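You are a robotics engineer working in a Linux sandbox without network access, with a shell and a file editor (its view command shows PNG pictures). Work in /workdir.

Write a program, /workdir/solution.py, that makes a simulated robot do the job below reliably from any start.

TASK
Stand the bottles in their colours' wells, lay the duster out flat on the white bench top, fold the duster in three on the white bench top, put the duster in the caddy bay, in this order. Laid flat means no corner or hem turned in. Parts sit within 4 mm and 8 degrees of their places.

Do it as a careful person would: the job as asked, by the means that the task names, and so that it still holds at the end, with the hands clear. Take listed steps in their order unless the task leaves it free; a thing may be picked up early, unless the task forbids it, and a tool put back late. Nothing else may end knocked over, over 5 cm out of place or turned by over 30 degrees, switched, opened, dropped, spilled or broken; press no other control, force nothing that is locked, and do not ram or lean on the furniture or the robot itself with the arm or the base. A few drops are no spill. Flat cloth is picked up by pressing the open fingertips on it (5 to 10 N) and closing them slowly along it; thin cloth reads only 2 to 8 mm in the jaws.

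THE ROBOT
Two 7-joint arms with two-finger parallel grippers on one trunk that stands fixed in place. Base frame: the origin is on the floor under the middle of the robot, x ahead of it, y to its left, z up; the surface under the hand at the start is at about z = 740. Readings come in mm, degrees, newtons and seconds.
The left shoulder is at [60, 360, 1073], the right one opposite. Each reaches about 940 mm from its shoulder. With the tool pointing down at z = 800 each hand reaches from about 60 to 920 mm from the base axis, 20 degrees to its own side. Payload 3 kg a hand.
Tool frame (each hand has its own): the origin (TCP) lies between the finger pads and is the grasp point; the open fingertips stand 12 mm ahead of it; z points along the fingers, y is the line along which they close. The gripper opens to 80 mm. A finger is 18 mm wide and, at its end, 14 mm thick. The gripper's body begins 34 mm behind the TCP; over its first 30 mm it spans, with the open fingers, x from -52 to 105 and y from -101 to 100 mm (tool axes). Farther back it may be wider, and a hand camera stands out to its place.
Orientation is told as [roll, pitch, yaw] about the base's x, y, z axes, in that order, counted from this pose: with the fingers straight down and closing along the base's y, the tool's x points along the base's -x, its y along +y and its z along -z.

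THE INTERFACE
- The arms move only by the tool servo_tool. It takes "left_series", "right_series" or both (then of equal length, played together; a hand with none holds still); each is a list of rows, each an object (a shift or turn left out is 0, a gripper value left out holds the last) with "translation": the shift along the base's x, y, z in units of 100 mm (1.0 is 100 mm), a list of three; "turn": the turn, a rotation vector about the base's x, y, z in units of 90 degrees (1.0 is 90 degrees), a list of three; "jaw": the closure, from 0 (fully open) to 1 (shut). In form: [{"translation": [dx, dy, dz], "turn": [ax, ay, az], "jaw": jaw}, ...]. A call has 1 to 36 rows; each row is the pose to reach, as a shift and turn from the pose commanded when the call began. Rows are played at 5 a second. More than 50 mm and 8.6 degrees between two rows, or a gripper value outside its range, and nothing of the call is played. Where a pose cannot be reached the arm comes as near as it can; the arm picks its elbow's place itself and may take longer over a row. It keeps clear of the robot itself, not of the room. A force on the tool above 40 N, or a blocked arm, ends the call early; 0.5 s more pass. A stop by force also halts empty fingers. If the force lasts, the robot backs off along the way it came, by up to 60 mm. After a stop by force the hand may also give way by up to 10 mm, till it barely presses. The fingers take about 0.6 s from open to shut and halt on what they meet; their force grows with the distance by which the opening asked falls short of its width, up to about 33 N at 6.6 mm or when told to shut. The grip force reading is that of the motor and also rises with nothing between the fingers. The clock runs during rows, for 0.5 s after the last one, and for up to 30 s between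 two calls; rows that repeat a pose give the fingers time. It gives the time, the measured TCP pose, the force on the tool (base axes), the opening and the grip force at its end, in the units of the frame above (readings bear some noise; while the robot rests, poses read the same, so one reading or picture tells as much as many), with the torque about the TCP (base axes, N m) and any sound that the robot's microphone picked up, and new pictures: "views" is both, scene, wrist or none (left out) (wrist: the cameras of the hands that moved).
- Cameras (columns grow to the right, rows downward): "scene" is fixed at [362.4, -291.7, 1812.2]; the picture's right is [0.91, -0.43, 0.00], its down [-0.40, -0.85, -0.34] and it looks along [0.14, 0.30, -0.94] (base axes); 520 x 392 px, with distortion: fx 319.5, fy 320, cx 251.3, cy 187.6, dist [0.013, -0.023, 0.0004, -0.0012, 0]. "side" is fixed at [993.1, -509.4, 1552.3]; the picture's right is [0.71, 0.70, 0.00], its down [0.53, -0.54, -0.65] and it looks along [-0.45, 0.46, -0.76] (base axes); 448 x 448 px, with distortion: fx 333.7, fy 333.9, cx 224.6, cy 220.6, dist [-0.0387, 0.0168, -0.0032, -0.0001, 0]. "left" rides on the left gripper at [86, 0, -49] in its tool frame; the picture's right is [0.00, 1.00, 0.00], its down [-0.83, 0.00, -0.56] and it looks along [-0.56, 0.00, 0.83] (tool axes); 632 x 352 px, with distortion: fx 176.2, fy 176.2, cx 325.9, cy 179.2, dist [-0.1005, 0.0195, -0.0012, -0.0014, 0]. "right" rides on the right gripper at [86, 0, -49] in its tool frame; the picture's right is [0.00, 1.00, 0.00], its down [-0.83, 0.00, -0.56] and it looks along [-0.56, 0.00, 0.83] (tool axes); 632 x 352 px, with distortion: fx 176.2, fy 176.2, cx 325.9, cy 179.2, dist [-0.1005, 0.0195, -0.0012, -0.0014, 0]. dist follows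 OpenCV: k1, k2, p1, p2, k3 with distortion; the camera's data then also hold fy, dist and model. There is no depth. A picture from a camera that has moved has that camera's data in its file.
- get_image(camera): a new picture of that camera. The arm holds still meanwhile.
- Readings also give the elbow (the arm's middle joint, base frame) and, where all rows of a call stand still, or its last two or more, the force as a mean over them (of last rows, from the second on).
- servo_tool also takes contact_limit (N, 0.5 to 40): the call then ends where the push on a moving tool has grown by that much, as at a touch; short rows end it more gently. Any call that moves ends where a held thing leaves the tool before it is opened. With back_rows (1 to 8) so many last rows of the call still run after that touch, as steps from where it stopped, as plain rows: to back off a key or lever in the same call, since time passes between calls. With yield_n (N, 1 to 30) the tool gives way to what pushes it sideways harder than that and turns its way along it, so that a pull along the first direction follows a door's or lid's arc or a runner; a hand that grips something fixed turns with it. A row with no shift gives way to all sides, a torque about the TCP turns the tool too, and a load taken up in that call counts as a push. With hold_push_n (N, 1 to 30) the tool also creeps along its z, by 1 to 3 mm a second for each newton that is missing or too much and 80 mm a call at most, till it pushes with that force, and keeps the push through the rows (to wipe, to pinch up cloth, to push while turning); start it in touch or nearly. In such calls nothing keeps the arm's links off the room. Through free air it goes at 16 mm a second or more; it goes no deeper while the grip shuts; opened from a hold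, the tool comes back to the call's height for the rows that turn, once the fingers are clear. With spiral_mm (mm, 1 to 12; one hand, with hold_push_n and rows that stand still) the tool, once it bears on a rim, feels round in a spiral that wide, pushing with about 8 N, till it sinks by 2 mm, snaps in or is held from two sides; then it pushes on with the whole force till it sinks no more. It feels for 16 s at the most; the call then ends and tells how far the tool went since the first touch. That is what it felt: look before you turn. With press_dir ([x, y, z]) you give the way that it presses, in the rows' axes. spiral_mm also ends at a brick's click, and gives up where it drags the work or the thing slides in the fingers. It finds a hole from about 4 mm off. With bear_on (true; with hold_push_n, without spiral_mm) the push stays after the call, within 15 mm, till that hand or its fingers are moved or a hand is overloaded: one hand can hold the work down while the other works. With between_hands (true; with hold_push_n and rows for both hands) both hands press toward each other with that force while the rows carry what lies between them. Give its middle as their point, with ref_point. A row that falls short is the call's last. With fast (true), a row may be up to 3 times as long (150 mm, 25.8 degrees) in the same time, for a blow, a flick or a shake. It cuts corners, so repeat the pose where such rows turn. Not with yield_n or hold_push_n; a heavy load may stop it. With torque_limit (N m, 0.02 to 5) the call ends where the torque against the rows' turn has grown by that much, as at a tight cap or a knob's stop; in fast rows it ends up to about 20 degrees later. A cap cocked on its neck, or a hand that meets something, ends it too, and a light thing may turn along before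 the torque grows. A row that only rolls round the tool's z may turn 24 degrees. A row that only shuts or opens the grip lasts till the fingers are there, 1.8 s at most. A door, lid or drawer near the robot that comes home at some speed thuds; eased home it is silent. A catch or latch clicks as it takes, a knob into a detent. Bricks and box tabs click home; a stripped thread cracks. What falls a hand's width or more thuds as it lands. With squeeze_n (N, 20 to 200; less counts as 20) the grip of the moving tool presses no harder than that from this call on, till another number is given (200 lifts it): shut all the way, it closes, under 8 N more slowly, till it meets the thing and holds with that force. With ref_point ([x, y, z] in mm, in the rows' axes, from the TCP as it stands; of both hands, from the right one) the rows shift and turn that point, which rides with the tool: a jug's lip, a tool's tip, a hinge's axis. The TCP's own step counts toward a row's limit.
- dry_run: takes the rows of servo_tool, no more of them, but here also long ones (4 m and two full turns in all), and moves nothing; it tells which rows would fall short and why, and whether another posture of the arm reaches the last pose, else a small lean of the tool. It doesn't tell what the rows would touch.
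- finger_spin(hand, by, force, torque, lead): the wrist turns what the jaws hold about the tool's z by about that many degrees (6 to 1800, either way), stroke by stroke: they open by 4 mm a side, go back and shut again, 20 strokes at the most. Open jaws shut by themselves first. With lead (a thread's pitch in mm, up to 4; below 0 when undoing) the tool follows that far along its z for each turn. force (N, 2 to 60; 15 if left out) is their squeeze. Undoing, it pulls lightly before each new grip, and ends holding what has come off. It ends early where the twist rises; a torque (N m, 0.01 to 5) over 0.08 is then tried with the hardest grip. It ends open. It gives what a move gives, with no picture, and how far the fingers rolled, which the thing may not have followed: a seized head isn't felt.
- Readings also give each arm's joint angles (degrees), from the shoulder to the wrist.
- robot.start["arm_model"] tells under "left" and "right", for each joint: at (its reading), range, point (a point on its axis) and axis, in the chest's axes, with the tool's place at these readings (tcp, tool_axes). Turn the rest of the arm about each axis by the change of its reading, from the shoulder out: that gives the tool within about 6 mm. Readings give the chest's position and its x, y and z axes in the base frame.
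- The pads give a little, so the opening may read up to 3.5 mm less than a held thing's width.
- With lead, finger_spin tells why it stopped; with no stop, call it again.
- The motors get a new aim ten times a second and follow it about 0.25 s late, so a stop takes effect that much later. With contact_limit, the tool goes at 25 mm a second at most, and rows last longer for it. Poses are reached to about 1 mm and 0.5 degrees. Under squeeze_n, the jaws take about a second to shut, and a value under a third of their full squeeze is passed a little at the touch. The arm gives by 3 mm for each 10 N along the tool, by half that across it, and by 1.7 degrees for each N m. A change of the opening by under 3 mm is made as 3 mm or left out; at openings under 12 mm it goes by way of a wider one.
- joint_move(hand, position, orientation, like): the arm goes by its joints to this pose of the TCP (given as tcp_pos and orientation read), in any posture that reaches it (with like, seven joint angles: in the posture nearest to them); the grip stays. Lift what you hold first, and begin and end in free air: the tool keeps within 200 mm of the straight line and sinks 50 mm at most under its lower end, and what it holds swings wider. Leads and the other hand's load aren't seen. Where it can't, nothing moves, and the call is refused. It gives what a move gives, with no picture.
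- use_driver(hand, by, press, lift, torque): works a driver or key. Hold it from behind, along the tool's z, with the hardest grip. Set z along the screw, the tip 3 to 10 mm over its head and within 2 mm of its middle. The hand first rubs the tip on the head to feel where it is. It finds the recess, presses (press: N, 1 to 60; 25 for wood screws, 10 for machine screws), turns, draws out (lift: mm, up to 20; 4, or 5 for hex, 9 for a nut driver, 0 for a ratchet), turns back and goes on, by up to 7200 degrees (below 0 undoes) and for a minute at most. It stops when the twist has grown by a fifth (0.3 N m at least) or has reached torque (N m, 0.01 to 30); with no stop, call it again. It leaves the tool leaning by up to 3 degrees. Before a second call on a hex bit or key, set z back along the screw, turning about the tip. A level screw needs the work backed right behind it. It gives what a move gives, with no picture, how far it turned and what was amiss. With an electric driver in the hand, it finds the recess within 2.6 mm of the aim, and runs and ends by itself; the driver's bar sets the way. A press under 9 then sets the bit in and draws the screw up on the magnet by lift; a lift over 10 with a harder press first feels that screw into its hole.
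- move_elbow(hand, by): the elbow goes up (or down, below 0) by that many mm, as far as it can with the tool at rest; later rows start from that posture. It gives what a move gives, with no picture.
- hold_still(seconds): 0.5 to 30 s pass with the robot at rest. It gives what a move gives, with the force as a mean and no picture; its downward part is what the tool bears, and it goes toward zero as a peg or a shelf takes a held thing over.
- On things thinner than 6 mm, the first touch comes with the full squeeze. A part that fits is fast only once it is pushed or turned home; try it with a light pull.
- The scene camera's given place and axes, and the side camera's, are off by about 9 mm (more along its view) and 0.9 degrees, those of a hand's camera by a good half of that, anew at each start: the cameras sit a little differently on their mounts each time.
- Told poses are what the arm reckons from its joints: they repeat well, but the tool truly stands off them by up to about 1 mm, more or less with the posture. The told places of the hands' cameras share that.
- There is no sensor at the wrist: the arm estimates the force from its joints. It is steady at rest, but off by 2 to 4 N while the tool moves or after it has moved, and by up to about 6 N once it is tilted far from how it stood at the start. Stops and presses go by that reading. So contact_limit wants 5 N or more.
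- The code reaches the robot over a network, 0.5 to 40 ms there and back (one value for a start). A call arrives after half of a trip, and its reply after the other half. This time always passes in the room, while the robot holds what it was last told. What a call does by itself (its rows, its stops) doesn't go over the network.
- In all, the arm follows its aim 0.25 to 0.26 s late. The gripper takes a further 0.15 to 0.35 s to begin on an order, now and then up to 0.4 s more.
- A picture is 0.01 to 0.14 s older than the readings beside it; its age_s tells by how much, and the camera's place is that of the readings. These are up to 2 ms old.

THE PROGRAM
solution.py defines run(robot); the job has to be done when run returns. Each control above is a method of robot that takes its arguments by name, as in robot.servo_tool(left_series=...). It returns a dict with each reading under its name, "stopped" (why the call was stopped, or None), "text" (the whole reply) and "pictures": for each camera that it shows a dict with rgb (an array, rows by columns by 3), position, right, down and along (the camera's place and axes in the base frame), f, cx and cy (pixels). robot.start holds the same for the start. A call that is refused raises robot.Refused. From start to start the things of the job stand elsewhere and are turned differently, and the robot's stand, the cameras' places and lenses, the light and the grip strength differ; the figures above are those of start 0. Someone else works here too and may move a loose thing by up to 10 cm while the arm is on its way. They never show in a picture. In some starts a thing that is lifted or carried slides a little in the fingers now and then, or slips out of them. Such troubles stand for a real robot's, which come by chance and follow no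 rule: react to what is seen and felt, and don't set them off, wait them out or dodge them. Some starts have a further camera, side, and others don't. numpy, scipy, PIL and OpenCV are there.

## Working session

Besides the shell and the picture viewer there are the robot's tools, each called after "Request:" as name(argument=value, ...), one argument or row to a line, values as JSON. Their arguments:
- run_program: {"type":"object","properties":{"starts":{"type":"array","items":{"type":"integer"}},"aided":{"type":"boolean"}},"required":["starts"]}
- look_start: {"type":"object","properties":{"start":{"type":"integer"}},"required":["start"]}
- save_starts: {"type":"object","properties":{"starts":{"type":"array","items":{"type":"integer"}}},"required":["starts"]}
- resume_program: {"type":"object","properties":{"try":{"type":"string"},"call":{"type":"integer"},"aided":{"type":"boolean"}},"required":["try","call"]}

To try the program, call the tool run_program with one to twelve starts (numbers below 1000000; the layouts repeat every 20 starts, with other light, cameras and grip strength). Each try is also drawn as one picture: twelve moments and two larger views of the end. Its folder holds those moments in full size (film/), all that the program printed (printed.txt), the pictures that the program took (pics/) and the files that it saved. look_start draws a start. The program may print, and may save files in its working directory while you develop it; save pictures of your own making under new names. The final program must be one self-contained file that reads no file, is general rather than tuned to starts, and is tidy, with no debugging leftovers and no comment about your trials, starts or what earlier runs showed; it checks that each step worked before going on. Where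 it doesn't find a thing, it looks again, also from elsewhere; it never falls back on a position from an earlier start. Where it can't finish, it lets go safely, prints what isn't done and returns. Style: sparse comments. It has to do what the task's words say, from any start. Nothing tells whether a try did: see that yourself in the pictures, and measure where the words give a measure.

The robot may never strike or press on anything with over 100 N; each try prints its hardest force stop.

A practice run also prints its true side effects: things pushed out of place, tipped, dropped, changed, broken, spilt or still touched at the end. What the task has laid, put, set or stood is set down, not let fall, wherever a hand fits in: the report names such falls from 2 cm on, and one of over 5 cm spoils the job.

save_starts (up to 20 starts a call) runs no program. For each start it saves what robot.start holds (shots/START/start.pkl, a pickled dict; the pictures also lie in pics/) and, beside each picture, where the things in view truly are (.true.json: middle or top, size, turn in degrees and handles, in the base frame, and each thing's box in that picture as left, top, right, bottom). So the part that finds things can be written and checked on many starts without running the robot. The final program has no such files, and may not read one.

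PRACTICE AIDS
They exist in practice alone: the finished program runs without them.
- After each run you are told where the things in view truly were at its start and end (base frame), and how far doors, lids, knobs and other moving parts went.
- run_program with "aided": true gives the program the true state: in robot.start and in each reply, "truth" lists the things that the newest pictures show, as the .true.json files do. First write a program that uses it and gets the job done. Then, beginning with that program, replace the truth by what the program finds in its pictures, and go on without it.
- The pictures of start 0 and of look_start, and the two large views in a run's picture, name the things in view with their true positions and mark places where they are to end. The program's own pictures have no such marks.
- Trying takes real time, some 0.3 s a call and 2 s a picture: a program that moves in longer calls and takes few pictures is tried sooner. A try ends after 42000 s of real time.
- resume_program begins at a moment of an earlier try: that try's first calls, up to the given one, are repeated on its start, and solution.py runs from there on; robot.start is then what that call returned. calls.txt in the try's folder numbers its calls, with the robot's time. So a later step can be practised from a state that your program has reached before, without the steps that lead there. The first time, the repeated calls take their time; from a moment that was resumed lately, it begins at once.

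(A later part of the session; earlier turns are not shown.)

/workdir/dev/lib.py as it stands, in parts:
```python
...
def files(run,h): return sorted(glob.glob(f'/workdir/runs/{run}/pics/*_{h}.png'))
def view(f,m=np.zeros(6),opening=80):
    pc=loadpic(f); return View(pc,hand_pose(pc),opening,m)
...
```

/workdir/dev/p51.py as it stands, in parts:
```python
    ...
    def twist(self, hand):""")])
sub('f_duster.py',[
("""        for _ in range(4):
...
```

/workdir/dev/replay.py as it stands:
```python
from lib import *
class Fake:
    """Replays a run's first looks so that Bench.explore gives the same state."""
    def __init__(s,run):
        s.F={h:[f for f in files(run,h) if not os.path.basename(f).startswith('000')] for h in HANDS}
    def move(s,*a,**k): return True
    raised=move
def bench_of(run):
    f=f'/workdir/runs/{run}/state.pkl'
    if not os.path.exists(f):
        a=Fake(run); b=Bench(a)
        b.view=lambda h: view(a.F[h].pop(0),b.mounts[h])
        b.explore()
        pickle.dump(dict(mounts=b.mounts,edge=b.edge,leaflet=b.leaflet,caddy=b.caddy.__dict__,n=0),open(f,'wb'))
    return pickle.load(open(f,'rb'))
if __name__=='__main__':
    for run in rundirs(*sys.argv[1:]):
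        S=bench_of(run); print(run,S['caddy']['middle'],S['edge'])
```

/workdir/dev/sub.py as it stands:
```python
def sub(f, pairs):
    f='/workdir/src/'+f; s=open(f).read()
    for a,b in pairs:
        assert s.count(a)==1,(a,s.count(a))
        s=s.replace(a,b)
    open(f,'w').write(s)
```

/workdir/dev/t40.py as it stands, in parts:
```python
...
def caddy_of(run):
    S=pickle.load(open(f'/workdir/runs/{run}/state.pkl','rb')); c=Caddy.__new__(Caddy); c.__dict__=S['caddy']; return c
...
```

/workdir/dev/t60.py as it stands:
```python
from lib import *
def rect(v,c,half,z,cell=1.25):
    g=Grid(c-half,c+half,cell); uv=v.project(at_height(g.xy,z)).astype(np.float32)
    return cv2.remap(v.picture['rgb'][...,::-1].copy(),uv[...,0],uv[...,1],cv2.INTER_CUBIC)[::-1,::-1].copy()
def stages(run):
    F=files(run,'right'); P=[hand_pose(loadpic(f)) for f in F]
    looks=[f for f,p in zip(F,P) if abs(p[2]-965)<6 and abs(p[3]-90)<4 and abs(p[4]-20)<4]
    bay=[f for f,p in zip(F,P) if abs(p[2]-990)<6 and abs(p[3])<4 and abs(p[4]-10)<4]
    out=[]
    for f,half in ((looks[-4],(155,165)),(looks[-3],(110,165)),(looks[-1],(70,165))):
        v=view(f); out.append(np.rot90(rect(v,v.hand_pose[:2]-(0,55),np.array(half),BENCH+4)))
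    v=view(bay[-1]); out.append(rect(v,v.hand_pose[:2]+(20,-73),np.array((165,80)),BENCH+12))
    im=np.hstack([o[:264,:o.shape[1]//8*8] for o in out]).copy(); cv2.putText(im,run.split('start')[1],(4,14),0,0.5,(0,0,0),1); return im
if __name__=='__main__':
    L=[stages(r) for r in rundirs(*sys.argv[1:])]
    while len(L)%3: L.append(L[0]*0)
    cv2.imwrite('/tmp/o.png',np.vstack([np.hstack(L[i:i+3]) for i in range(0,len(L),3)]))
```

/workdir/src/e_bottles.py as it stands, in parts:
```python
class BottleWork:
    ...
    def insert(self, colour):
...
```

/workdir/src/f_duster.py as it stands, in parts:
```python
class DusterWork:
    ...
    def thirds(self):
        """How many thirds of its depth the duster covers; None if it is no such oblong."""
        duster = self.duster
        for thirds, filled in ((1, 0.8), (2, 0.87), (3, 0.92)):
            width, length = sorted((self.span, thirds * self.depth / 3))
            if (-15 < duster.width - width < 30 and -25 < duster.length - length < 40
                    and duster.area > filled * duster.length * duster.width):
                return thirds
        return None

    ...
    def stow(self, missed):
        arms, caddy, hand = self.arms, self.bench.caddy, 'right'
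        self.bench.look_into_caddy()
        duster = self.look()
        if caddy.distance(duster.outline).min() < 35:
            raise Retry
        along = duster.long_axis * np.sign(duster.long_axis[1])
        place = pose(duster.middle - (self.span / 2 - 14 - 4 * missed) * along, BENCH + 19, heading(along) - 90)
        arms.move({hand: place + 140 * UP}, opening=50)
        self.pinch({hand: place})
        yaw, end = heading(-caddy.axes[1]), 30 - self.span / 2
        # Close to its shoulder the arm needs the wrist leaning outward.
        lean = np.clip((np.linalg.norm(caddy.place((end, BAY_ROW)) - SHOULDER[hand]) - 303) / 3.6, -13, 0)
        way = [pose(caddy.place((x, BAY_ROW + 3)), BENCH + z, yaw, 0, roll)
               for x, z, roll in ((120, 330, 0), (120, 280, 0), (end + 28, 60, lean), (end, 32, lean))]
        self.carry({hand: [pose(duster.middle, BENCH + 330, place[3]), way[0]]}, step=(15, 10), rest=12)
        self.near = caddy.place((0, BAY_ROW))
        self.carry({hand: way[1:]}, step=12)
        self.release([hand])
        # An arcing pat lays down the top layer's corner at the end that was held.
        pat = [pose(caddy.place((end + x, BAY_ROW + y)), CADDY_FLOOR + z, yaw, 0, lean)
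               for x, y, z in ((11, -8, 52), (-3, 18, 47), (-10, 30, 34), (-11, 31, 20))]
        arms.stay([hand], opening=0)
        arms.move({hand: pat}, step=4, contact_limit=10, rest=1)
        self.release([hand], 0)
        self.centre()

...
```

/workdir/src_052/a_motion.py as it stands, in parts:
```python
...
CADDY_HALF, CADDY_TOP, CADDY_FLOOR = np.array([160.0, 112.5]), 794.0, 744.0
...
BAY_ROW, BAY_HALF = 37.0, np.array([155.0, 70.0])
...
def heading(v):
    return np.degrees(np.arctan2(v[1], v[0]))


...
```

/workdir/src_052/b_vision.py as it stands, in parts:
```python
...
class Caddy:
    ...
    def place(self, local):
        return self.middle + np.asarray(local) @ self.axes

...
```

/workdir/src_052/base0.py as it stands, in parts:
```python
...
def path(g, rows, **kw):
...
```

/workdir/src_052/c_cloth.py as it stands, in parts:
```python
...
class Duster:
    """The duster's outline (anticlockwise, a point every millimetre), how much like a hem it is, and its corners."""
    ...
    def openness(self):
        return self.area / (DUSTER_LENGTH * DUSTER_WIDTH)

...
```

View /tmp/o.png

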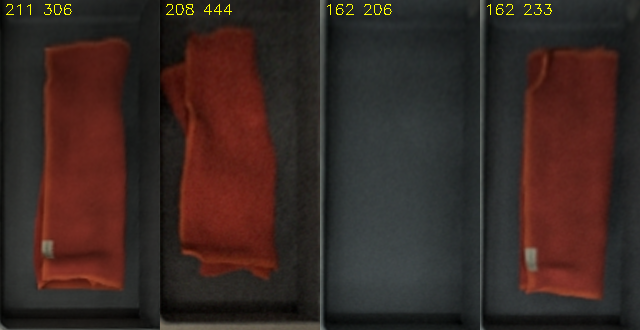

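```bash
cd /workdir && python - <<'E'
import sys
sys.path.insert(0,'dev')
from sub import sub
sub('f_duster.py',[
("yaw, end = heading(-caddy.axes[1]), 30 - self.span / 2","yaw, start, end = heading(-caddy.axes[1]), 52 + self.span / 4, 30 - self.span / 2"),
("((120, 330, 0), (120, 280, 0), (end","((start, 330, 0), (start, self.span + 6, 0), (end"),
("BAY_ROW + 3))","BAY_ROW + 6))"),
("((11, -8, 52), (-3, 18, 47), (-10, 30, 34), (-11, 31, 20))","((11, -6, 52), (-3, 20, 47), (-10, 32, 34), (-11, 33, 20))"),
])
E
./build.sh; cd dev; cat > t72.py <<'E'
from lib import *
from t40 import caddy_of
from replay import bench_of
R=[]
for run in sum((rundirs(n) for n in sys.argv[1:]),[]):
    S=bench_of(run); V=[view(f,S['mounts']['right']) for f in files(run,'right')[-2:]]; c=caddy_of(run)
    d=Duster(V,c.place((0,BAY_ROW)),c,CADDY_FLOOR+10); h=cv2.convexHull(d.polygon)
    dent=max(cv2.pointPolygonTest(h,(float(x),float(y)),True) for x,y in d.outline)
    R.append((d.area/cv2.contourArea(h),f'{run[-3:]} {d.length:.0f}x{d.width:.0f} o{d.openness():.2f} f{d.area/d.length/d.width:.2f} s{d.area/cv2.contourArea(h):.3f} d{dent:.0f}'))
print(' | '.join(r[1] for r in sorted(R)))
E
python t72.py 52 59 60
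```

```text
1651 solution.py
146 268x93 o0.32 f0.83 s0.905 d16 | 210 280x96 o0.35 f0.85 s0.918 d14 | 147 271x97 o0.34 f0.85 s0.920 d16 | 208 255x110 o0.35 f0.83 s0.922 d16 | 152 287x99 o0.37 f0.85 s0.926 d14 | 158 277x97 o0.35 f0.86 s0.929 d15 | 205 277x93 o0.34 f0.88 s0.930 d12 | 203 277x96 o0.36 f0.88 s0.935 d11 | 149 268x93 o0.34 f0.89 s0.941 d9 | 157 278x95 o0.36 f0.89 s0.941 d9 | 207 268x98 o0.35 f0.88 s0.943 d9 | 211 234x107 o0.32 f0.83 s0.947 d14 | 178 279x87 o0.33 f0.90 s0.956 d7 | 148 265x89 o0.33 f0.92 s0.957 d5 | 151 276x96 o0.34 f0.84 s0.957 d7 | 154 248x106 o0.35 f0.86 s0.958 d10 | 145 275x90 o0.34 f0.92 s0.960 d7 | 162 247x103 o0.33 f0.86 s0.962 d8 | 204 265x94 o0.35 f0.91 s0.963 d6 | 206 281x101 o0.38 f0.88 s0.964 d5 | 163 269x96 o0.37 f0.93 s0.965 d7 | 144 269x91 o0.34 f0.91 s0.965 d5 | 155 268x98 o0.36 f0.91 s0.966 d7 | 140 269x90 o0.33 f0.90 s0.967 d7 | 150 266x91 o0.34 f0.92 s0.973 d4 | 202 280x94 o0.37 f0.91 s0.975 d4 | 201 275x90 o0.35 f0.94 s0.979 d3 | 141 269x89 o0.34 f0.92 s0.980 d2 | 153 270x85 o0.33 f0.94 s0.982 d2 | 143 268x82 o0.31 f0.93 s0.984 d2 | 156 271x93 o0.36 f0.95 s0.985 d3 | 200 274x92 o0.36 f0.95 s0.986 d2 | 159 266x89 o0.33 f0.92 s0.987 d1 | 171 270x89 o0.34 f0.94 s0.988 d2 | 209 270x93 o0.37 f0.96 s0.990 d1 | 142 270x89 o0.35 f0.94 s0.991 d3
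```

```bash
cd /workdir && python - <<'E'
import sys
sys.path.insert(0,'dev')
from sub import sub
sub('f_duster.py',[("-25 < duster.length - length < 40","-8 < duster.length - length < 40")])
E
./build.sh; rm -rf src_069; cp -r src src_069; cp solution.py solution_069.py
```

```text
1651 solution.py
```

Request:
run_program(
  starts=[212,213,214,215,216,217,218,219,224,228,230,231],
)

```text
start 212: the program ran to its end; ended at 1185 s after 457 calls; force stops 0; side effects: none; picture: runs/069_start212/film.png
truly, at the start (base frame, mm): glass cleaner bottle middle [539.0, 233.0, 818.0], turned 73.0 degrees; bath cleaner bottle middle [606.0, 44.0, 818.0], turned 46.0 degrees; wood polish bottle middle [375.0, 305.0, 818.0], turned 122.0 degrees; air freshener bottle middle [736.0, 241.0, 818.0], turned -145.0 degrees; duster middle [506.0, -7.0, 756.0], its own corners [[508.0, 12.0, 742.0], [612.0, -66.0, 745.0], [427.0, -116.0, 742.0], [422.0, 40.0, 751.0]], 44% lying open; white bench top top [695.0, -150.0, 740.0], turned -90.0 degrees; caddy bay top [525.0, -413.0, 744.0], turned -90.0 degrees; caddy leaflet middle [911.0, -226.0, 873.0], turned -88.0 degrees; caddy middle [525.0, -450.0, 767.0], turned -90.0 degrees
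truly, at the end (base frame, mm): glass cleaner bottle middle [640.0, -525.0, 822.0], turned 74.0 degrees; bath cleaner bottle middle [564.0, -524.0, 822.0], turned 46.0 degrees; wood polish bottle middle [486.0, -523.0, 822.0], turned 119.0 degrees; air freshener bottle middle [409.0, -523.0, 822.0], turned -147.0 degrees; duster middle [526.0, -416.0, 753.0], its own corners [[648.0, -428.0, 756.0], [429.0, -425.0, 766.0], [474.0, -367.0, 760.0], [634.0, -367.0, 746.0]], 35% lying open; white bench top top [695.0, -150.0, 740.0], turned -90.0 degrees; caddy bay top [525.0, -412.0, 744.0], turned -90.0 degrees; caddy middle [525.0, -450.0, 767.0], turned -90.0 degrees

start 213: the program ran to its end; ended at 592 s after 254 calls; force stops 0; side effects: none; picture: runs/069_start213/film.png
truly, at the start (base frame, mm): glass cleaner bottle middle [394.0, 397.0, 818.0], turned 15.0 degrees; bath cleaner bottle middle [486.0, 406.0, 818.0], turned 85.0 degrees; wood polish bottle middle [738.0, 207.0, 818.0], turned -18.0 degrees; air freshener bottle middle [596.0, 270.0, 818.0], turned -74.0 degrees; duster middle [362.0, 47.0, 755.0], its own corners [[392.0, 46.0, 743.0], [452.0, -39.0, 744.0], [336.0, -47.0, 742.0], [262.0, 98.0, 751.0]], 44% lying open; white bench top top [595.0, -100.0, 740.0], turned -90.0 degrees; caddy bay top [425.0, -363.0, 744.0], turned -90.0 degrees; caddy leaflet middle [738.0, -209.0, 873.0], turned -82.0 degrees; caddy middle [425.0, -400.0, 767.0], turned -90.0 degrees
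truly, at the end (base frame, mm): glass cleaner bottle middle [540.0, -474.0, 822.0], turned 11.0 degrees; bath cleaner bottle middle [463.0, -475.0, 822.0], turned 81.0 degrees; wood polish bottle middle [386.0, -475.0, 822.0], turned -9.0 degrees; air freshener bottle middle [309.0, -475.0, 822.0], turned -74.0 degrees; duster middle [425.0, -364.0, 751.0], its own corners [[561.0, -345.0, 758.0], [557.0, -396.0, 755.0], [294.0, -387.0, 757.0], [301.0, -327.0, 767.0]], 35% lying open; white bench top top [595.0, -100.0, 740.0], turned -90.0 degrees; caddy bay top [425.0, -363.0, 744.0], turned -90.0 degrees; caddy middle [425.0, -401.0, 767.0], turned -90.0 degrees

start 214: the program ran to its end; ended at 836 s after 363 calls; force stops 0; side effects: none; picture: runs/069_start214/film.png
truly, at the start (base frame, mm): glass cleaner bottle middle [567.0, 467.0, 818.0], turned 15.0 degrees; bath cleaner bottle middle [678.0, 294.0, 818.0], turned 91.0 degrees; wood polish bottle middle [825.0, 348.0, 818.0], turned 26.0 degrees; air freshener bottle middle [443.0, 402.0, 818.0], turned 13.0 degrees; duster middle [450.0, 167.0, 757.0], its own corners [[473.0, 179.0, 743.0], [548.0, 95.0, 742.0], [421.0, 68.0, 745.0], [361.0, 220.0, 748.0]], 41% lying open; white bench top top [695.0, 0.0, 740.0], turned -90.0 degrees; caddy bay top [525.0, -263.0, 744.0], turned -90.0 degrees; caddy middle [525.0, -300.0, 767.0], turned -90.0 degrees; caddy leaflet middle [899.0, 48.0, 873.0], turned -104.0 degrees
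truly, at the end (base frame, mm): glass cleaner bottle middle [641.0, -375.0, 822.0], turned 10.0 degrees; bath cleaner bottle middle [564.0, -374.0, 822.0], turned 96.0 degrees; wood polish bottle middle [487.0, -375.0, 822.0], turned 27.0 degrees; air freshener bottle middle [409.0, -374.0, 822.0], turned 9.0 degrees; duster middle [523.0, -268.0, 752.0], its own corners [[650.0, -217.0, 752.0], [408.0, -210.0, 759.0], [404.0, -293.0, 763.0], [644.0, -290.0, 752.0]], 39% lying open; white bench top top [695.0, 0.0, 740.0], turned -90.0 degrees; caddy bay top [525.0, -263.0, 744.0], turned -90.0 degrees; caddy middle [525.0, -300.0, 767.0], turned -90.0 degrees

start 215: the program ran to its end; ended at 637 s after 265 calls; force stops 0; side effects: none; picture: runs/069_start215/film.png
truly, at the start (base frame, mm): glass cleaner bottle middle [630.0, 417.0, 818.0], turned -8.0 degrees; bath cleaner bottle middle [709.0, 202.0, 818.0], turned 172.0 degrees; wood polish bottle middle [492.0, 295.0, 818.0], turned -65.0 degrees; air freshener bottle middle [401.0, 354.0, 818.0], turned -165.0 degrees; duster middle [420.0, 162.0, 755.0], its own corners [[451.0, 169.0, 742.0], [526.0, 97.0, 742.0], [404.0, 49.0, 743.0], [309.0, 189.0, 748.0]], 46% lying open; white bench top top [645.0, -50.0, 740.0], turned -90.0 degrees; caddy bay top [475.0, -313.0, 744.0], turned -90.0 degrees; caddy leaflet middle [837.0, -136.0, 873.0], turned -100.0 degrees; caddy middle [475.0, -350.0, 767.0], turned -90.0 degrees
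truly, at the end (base frame, mm): glass cleaner bottle middle [591.0, -424.0, 822.0], turned -8.0 degrees; bath cleaner bottle middle [513.0, -423.0, 822.0], turned 171.0 degrees; wood polish bottle middle [436.0, -424.0, 822.0], turned -64.0 degrees; air freshener bottle middle [360.0, -424.0, 822.0], turned 104.0 degrees; duster middle [475.0, -314.0, 752.0], its own corners [[610.0, -291.0, 767.0], [607.0, -341.0, 752.0], [348.0, -336.0, 758.0], [349.0, -279.0, 763.0]], 35% lying open; white bench top top [645.0, -50.0, 740.0], turned -90.0 degrees; caddy bay top [475.0, -313.0, 744.0], turned -90.0 degrees; caddy middle [475.0, -350.0, 767.0], turned -90.0 degrees

start 216: the program ran to its end; ended at 522 s after 214 calls; force stops 0; side effects: none; picture: runs/069_start216/film.png
truly, at the start (base frame, mm): glass cleaner bottle middle [380.0, 334.0, 818.0], turned -148.0 degrees; bath cleaner bottle middle [619.0, 225.0, 818.0], turned 110.0 degrees; wood polish bottle middle [469.0, 312.0, 818.0], turned -44.0 degrees; air freshener bottle middle [874.0, 231.0, 818.0], turned 177.0 degrees; duster middle [454.0, 60.0, 755.0], its own corners [[477.0, 62.0, 742.0], [545.0, -25.0, 742.0], [403.0, -46.0, 755.0], [353.0, 121.0, 748.0]], 45% lying open; white bench top top [695.0, -100.0, 740.0], turned -90.0 degrees; caddy bay top [525.0, -363.0, 744.0], turned -90.0 degrees; caddy middle [525.0, -400.0, 767.0], turned -90.0 degrees; caddy leaflet middle [899.0, -192.0, 873.0], turned -75.0 degrees
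truly, at the end (base frame, mm): glass cleaner bottle middle [640.0, -472.0, 822.0], turned -147.0 degrees; bath cleaner bottle middle [563.0, -473.0, 822.0], turned 110.0 degrees; wood polish bottle middle [486.0, -473.0, 822.0], turned -43.0 degrees; air freshener bottle middle [408.0, -474.0, 822.0], turned 175.0 degrees; duster middle [521.0, -362.0, 753.0], its own corners [[662.0, -345.0, 758.0], [651.0, -385.0, 755.0], [392.0, -365.0, 759.0], [406.0, -311.0, 766.0]], 34% lying open; white bench top top [695.0, -100.0, 740.0], turned -90.0 degrees; caddy bay top [525.0, -362.0, 744.0], turned -90.0 degrees; caddy middle [525.0, -400.0, 767.0], turned -90.0 degrees

start 217: the program ran to its end; ended at 542 s after 232 calls; force stops 0; side effects: none; picture: runs/069_start217/film.png
truly, at the start (base frame, mm): glass cleaner bottle middle [484.0, 456.0, 818.0], turned -68.0 degrees; bath cleaner bottle middle [737.0, 263.0, 818.0], turned 115.0 degrees; wood polish bottle middle [624.0, 287.0, 818.0], turned 175.0 degrees; air freshener bottle middle [715.0, 359.0, 818.0], turned -178.0 degrees; duster middle [522.0, 130.0, 756.0], its own corners [[556.0, 141.0, 742.0], [620.0, 51.0, 742.0], [473.0, 20.0, 763.0], [423.0, 191.0, 742.0]], 45% lying open; white bench top top [695.0, -50.0, 740.0], turned -90.0 degrees; caddy bay top [525.0, -313.0, 744.0], turned -90.0 degrees; caddy leaflet middle [849.0, -167.0, 873.0], turned -97.0 degrees; caddy middle [525.0, -350.0, 767.0], turned -90.0 degrees
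truly, at the end (base frame, mm): glass cleaner bottle middle [640.0, -425.0, 822.0], turned -63.0 degrees; bath cleaner bottle middle [564.0, -423.0, 822.0], turned 117.0 degrees; wood polish bottle middle [487.0, -424.0, 822.0], turned 171.0 degrees; air freshener bottle middle [410.0, -424.0, 822.0], turned -173.0 degrees; duster middle [524.0, -317.0, 753.0], its own corners [[639.0, -331.0, 757.0], [404.0, -338.0, 751.0], [406.0, -267.0, 756.0], [649.0, -272.0, 751.0]], 34% lying open; white bench top top [695.0, -50.0, 740.0], turned -90.0 degrees; caddy bay top [525.0, -313.0, 744.0], turned -90.0 degrees; caddy middle [525.0, -350.0, 767.0], turned -90.0 degrees

start 218: the program ran to its end; ended at 520 s after 208 calls; force stops 0; side effects: none; picture: runs/069_start218/film.png
truly, at the start (base frame, mm): glass cleaner bottle middle [457.0, 200.0, 818.0], turned -142.0 degrees; bath cleaner bottle middle [670.0, 401.0, 818.0], turned -149.0 degrees; wood polish bottle middle [527.0, 292.0, 818.0], turned 136.0 degrees; air freshener bottle middle [653.0, 237.0, 818.0], turned 63.0 degrees; duster middle [353.0, 86.0, 753.0], its own corners [[397.0, 83.0, 743.0], [440.0, -5.0, 742.0], [279.0, -34.0, 742.0], [263.0, 164.0, 742.0]], 52% lying open; white bench top top [595.0, -100.0, 740.0], turned -90.0 degrees; caddy bay top [425.0, -363.0, 744.0], turned -90.0 degrees; caddy leaflet middle [747.0, -106.0, 873.0], turned -104.0 degrees; caddy middle [425.0, -400.0, 767.0], turned -90.0 degrees
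truly, at the end (base frame, mm): glass cleaner bottle middle [541.0, -474.0, 822.0], turned -140.0 degrees; bath cleaner bottle middle [463.0, -474.0, 822.0], turned -153.0 degrees; wood polish bottle middle [387.0, -475.0, 822.0], turned 135.0 degrees; air freshener bottle middle [309.0, -474.0, 822.0], turned 63.0 degrees; duster middle [421.0, -363.0, 752.0], its own corners [[561.0, -346.0, 765.0], [549.0, -395.0, 759.0], [293.0, -381.0, 752.0], [299.0, -320.0, 764.0]], 35% lying open; white bench top top [595.0, -100.0, 740.0], turned -90.0 degrees; caddy bay top [425.0, -363.0, 744.0], turned -90.0 degrees; caddy middle [425.0, -400.0, 767.0], turned -90.0 degrees

start 219: the program ran to its end; ended at 540 s after 222 calls; force stops 0; side effects: none; picture: runs/069_start219/film.png
truly, at the start (base frame, mm): glass cleaner bottle middle [584.0, 275.0, 818.0], turned -162.0 degrees; bath cleaner bottle middle [512.0, 158.0, 818.0], turned -90.0 degrees; wood polish bottle middle [609.0, 151.0, 818.0], turned -92.0 degrees; air freshener bottle middle [386.0, 244.0, 818.0], turned -123.0 degrees; duster middle [388.0, 73.0, 756.0], its own corners [[420.0, 82.0, 742.0], [492.0, 2.0, 742.0], [363.0, -29.0, 750.0], [285.0, 121.0, 745.0]], 45% lying open; white bench top top [645.0, -100.0, 740.0], turned -90.0 degrees; caddy bay top [475.0, -363.0, 744.0], turned -90.0 degrees; caddy leaflet middle [794.0, -153.0, 873.0], turned -78.0 degrees; caddy middle [475.0, -400.0, 767.0], turned -90.0 degrees
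truly, at the end (base frame, mm): glass cleaner bottle middle [589.0, -474.0, 822.0], turned -166.0 degrees; bath cleaner bottle middle [512.0, -473.0, 822.0], turned -90.0 degrees; wood polish bottle middle [435.0, -473.0, 822.0], turned -93.0 degrees; air freshener bottle middle [358.0, -473.0, 822.0], turned -119.0 degrees; duster middle [476.0, -362.0, 752.0], its own corners [[607.0, -324.0, 767.0], [610.0, -387.0, 751.0], [350.0, -388.0, 751.0], [346.0, -320.0, 765.0]], 36% lying open; white bench top top [645.0, -100.0, 740.0], turned -90.0 degrees; caddy bay top [475.0, -363.0, 744.0], turned -90.0 degrees; caddy middle [475.0, -400.0, 767.0], turned -90.0 degrees

start 224: the program ran to its end; ended at 599 s after 259 calls; force stops 0; side effects: none; picture: runs/069_start224/film.png
truly, at the start (base frame, mm): glass cleaner bottle middle [560.0, 253.0, 818.0], turned 144.0 degrees; bath cleaner bottle middle [679.0, 150.0, 818.0], turned -29.0 degrees; wood polish bottle middle [772.0, 218.0, 818.0], turned 73.0 degrees; air freshener bottle middle [655.0, 430.0, 818.0], turned 36.0 degrees; duster middle [534.0, 66.0, 754.0], its own corners [[572.0, 70.0, 742.0], [622.0, -21.0, 742.0], [483.0, -46.0, 744.0], [437.0, 151.0, 742.0]], 49% lying open; white bench top top [745.0, -100.0, 740.0], turned -90.0 degrees; caddy bay top [575.0, -363.0, 744.0], turned -90.0 degrees; caddy middle [575.0, -400.0, 767.0], turned -90.0 degrees
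truly, at the end (base frame, mm): glass cleaner bottle middle [691.0, -475.0, 822.0], turned 144.0 degrees; bath cleaner bottle middle [614.0, -475.0, 822.0], turned -27.0 degrees; wood polish bottle middle [537.0, -473.0, 822.0], turned 73.0 degrees; air freshener bottle middle [459.0, -473.0, 822.0], turned 35.0 degrees; duster middle [575.0, -362.0, 752.0], its own corners [[701.0, -392.0, 758.0], [466.0, -376.0, 766.0], [458.0, -313.0, 764.0], [694.0, -318.0, 761.0]], 34% lying open; white bench top top [745.0, -100.0, 740.0], turned -90.0 degrees; caddy bay top [575.0, -363.0, 744.0], turned -90.0 degrees; caddy middle [575.0, -400.0, 767.0], turned -90.0 degrees

start 228: the program ran to its end; ended at 958 s after 386 calls; force stops 0; side effects: none; picture: runs/069_start228/film.png
truly, at the start (base frame, mm): glass cleaner bottle middle [546.0, 293.0, 818.0], turned -12.0 degrees; bath cleaner bottle middle [801.0, 349.0, 818.0], turned -156.0 degrees; wood polish bottle middle [567.0, 383.0, 818.0], turned 20.0 degrees; air freshener bottle middle [678.0, 252.0, 818.0], turned 51.0 degrees; duster middle [573.0, 108.0, 755.0], its own corners [[589.0, 142.0, 742.0], [671.0, 48.0, 742.0], [567.0, -18.0, 742.0], [459.0, 121.0, 748.0]], 44% lying open; white bench top top [795.0, -100.0, 740.0], turned -90.0 degrees; caddy bay top [625.0, -363.0, 744.0], turned -90.0 degrees; caddy middle [625.0, -400.0, 767.0], turned -90.0 degrees
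truly, at the end (base frame, mm): glass cleaner bottle middle [741.0, -475.0, 822.0], turned -11.0 degrees; bath cleaner bottle middle [663.0, -474.0, 822.0], turned -154.0 degrees; wood polish bottle middle [587.0, -474.0, 822.0], turned 21.0 degrees; air freshener bottle middle [508.0, -474.0, 822.0], turned 48.0 degrees; duster middle [624.0, -363.0, 752.0], its own corners [[500.0, -318.0, 764.0], [493.0, -383.0, 757.0], [756.0, -392.0, 754.0], [758.0, -331.0, 772.0]], 36% lying open; white bench top top [795.0, -100.0, 740.0], turned -90.0 degrees; caddy bay top [625.0, -363.0, 744.0], turned -90.0 degrees; caddy middle [625.0, -400.0, 767.0], turned -90.0 degrees

start 230: the program ran to its end; ended at 542 s after 213 calls; force stops 0; side effects: none; picture: runs/069_start230/film.png
truly, at the start (base frame, mm): glass cleaner bottle middle [549.0, 233.0, 818.0], turned -3.0 degrees; bath cleaner bottle middle [698.0, -36.0, 818.0], turned 138.0 degrees; wood polish bottle middle [590.0, 145.0, 818.0], turned -68.0 degrees; air freshener bottle middle [676.0, 134.0, 818.0], turned -109.0 degrees; duster middle [468.0, 105.0, 755.0], its own corners [[498.0, 113.0, 742.0], [571.0, 31.0, 742.0], [429.0, -8.0, 742.0], [361.0, 152.0, 747.0]], 46% lying open; white bench top top [695.0, -150.0, 740.0], turned -90.0 degrees; caddy bay top [525.0, -413.0, 744.0], turned -90.0 degrees; caddy middle [525.0, -450.0, 767.0], turned -90.0 degrees
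truly, at the end (base frame, mm): glass cleaner bottle middle [639.0, -524.0, 822.0], turned -3.0 degrees; bath cleaner bottle middle [562.0, -523.0, 822.0], turned 137.0 degrees; wood polish bottle middle [486.0, -522.0, 822.0], turned -67.0 degrees; air freshener bottle middle [408.0, -524.0, 822.0], turned -108.0 degrees; duster middle [524.0, -411.0, 751.0], its own corners [[661.0, -384.0, 766.0], [655.0, -434.0, 760.0], [397.0, -434.0, 759.0], [400.0, -371.0, 757.0]], 35% lying open; white bench top top [695.0, -150.0, 740.0], turned -90.0 degrees; caddy bay top [525.0, -413.0, 744.0], turned -90.0 degrees; caddy middle [525.0, -450.0, 767.0], turned -90.0 degrees

start 231: the program ran to its end; ended at 647 s after 259 calls; force stops 0; side effects: none; picture: runs/069_start231/film.png
truly, at the start (base frame, mm): glass cleaner bottle middle [327.0, 363.0, 818.0], turned -76.0 degrees; bath cleaner bottle middle [502.0, 230.0, 818.0], turned 71.0 degrees; wood polish bottle middle [531.0, 332.0, 818.0], turned -161.0 degrees; air freshener bottle middle [447.0, 352.0, 818.0], turned -42.0 degrees; duster middle [334.0, 175.0, 754.0], its own corners [[362.0, 176.0, 742.0], [434.0, 99.0, 742.0], [267.0, 57.0, 742.0], [236.0, 226.0, 749.0]], 48% lying open; white bench top top [595.0, 0.0, 740.0], turned -90.0 degrees; caddy bay top [425.0, -263.0, 744.0], turned -90.0 degrees; caddy leaflet middle [757.0, -30.0, 873.0], turned -102.0 degrees; caddy middle [425.0, -300.0, 767.0], turned -90.0 degrees
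truly, at the end (base frame, mm): glass cleaner bottle middle [541.0, -374.0, 822.0], turned -74.0 degrees; bath cleaner bottle middle [463.0, -374.0, 822.0], turned 72.0 degrees; wood polish bottle middle [385.0, -373.0, 822.0], turned -160.0 degrees; air freshener bottle middle [309.0, -375.0, 822.0], turned -41.0 degrees; duster middle [424.0, -262.0, 751.0], its own corners [[553.0, -290.0, 758.0], [312.0, -286.0, 765.0], [299.0, -221.0, 760.0], [536.0, -226.0, 774.0]], 36% lying open; white bench top top [595.0, 0.0, 740.0], turned -90.0 degrees; caddy bay top [425.0, -263.0, 744.0], turned -90.0 degrees; caddy middle [425.0, -300.0, 767.0], turned -90.0 degrees
```

```bash
cd /workdir; for d in runs/069_*; do echo "== $d"; cat $d/printed.txt | tail -8; done; cd dev; python t60.py 69; wc -l ../src/*.py
```

```text
== runs/069_start212
== runs/069_start213
== runs/069_start214
== runs/069_start215
== runs/069_start216
== runs/069_start217
== runs/069_start218
== runs/069_start219
== runs/069_start224
== runs/069_start228
== runs/069_start230
== runs/069_start231
   195 ../src/a_motion.py
   428 ../src/b_vision.py
   156 ../src/base0.py
   120 ../src/c_cloth.py
   137 ../src/d_bench.py
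    92 ../src/debug.py
   381 ../src/e_bottles.py
    13 ../src/exp.py
   371 ../src/f_duster.py
    12 ../src/run_all.py
    10 ../src/run_bottles.py
    57 ../src/run_drop.py
    22 ../src/run_fold.py
    29 ../src/run_s.py
    20 ../src/run_w.py
    55 ../src/run_x.py
    19 ../src/z_run.py
  2117 total
```

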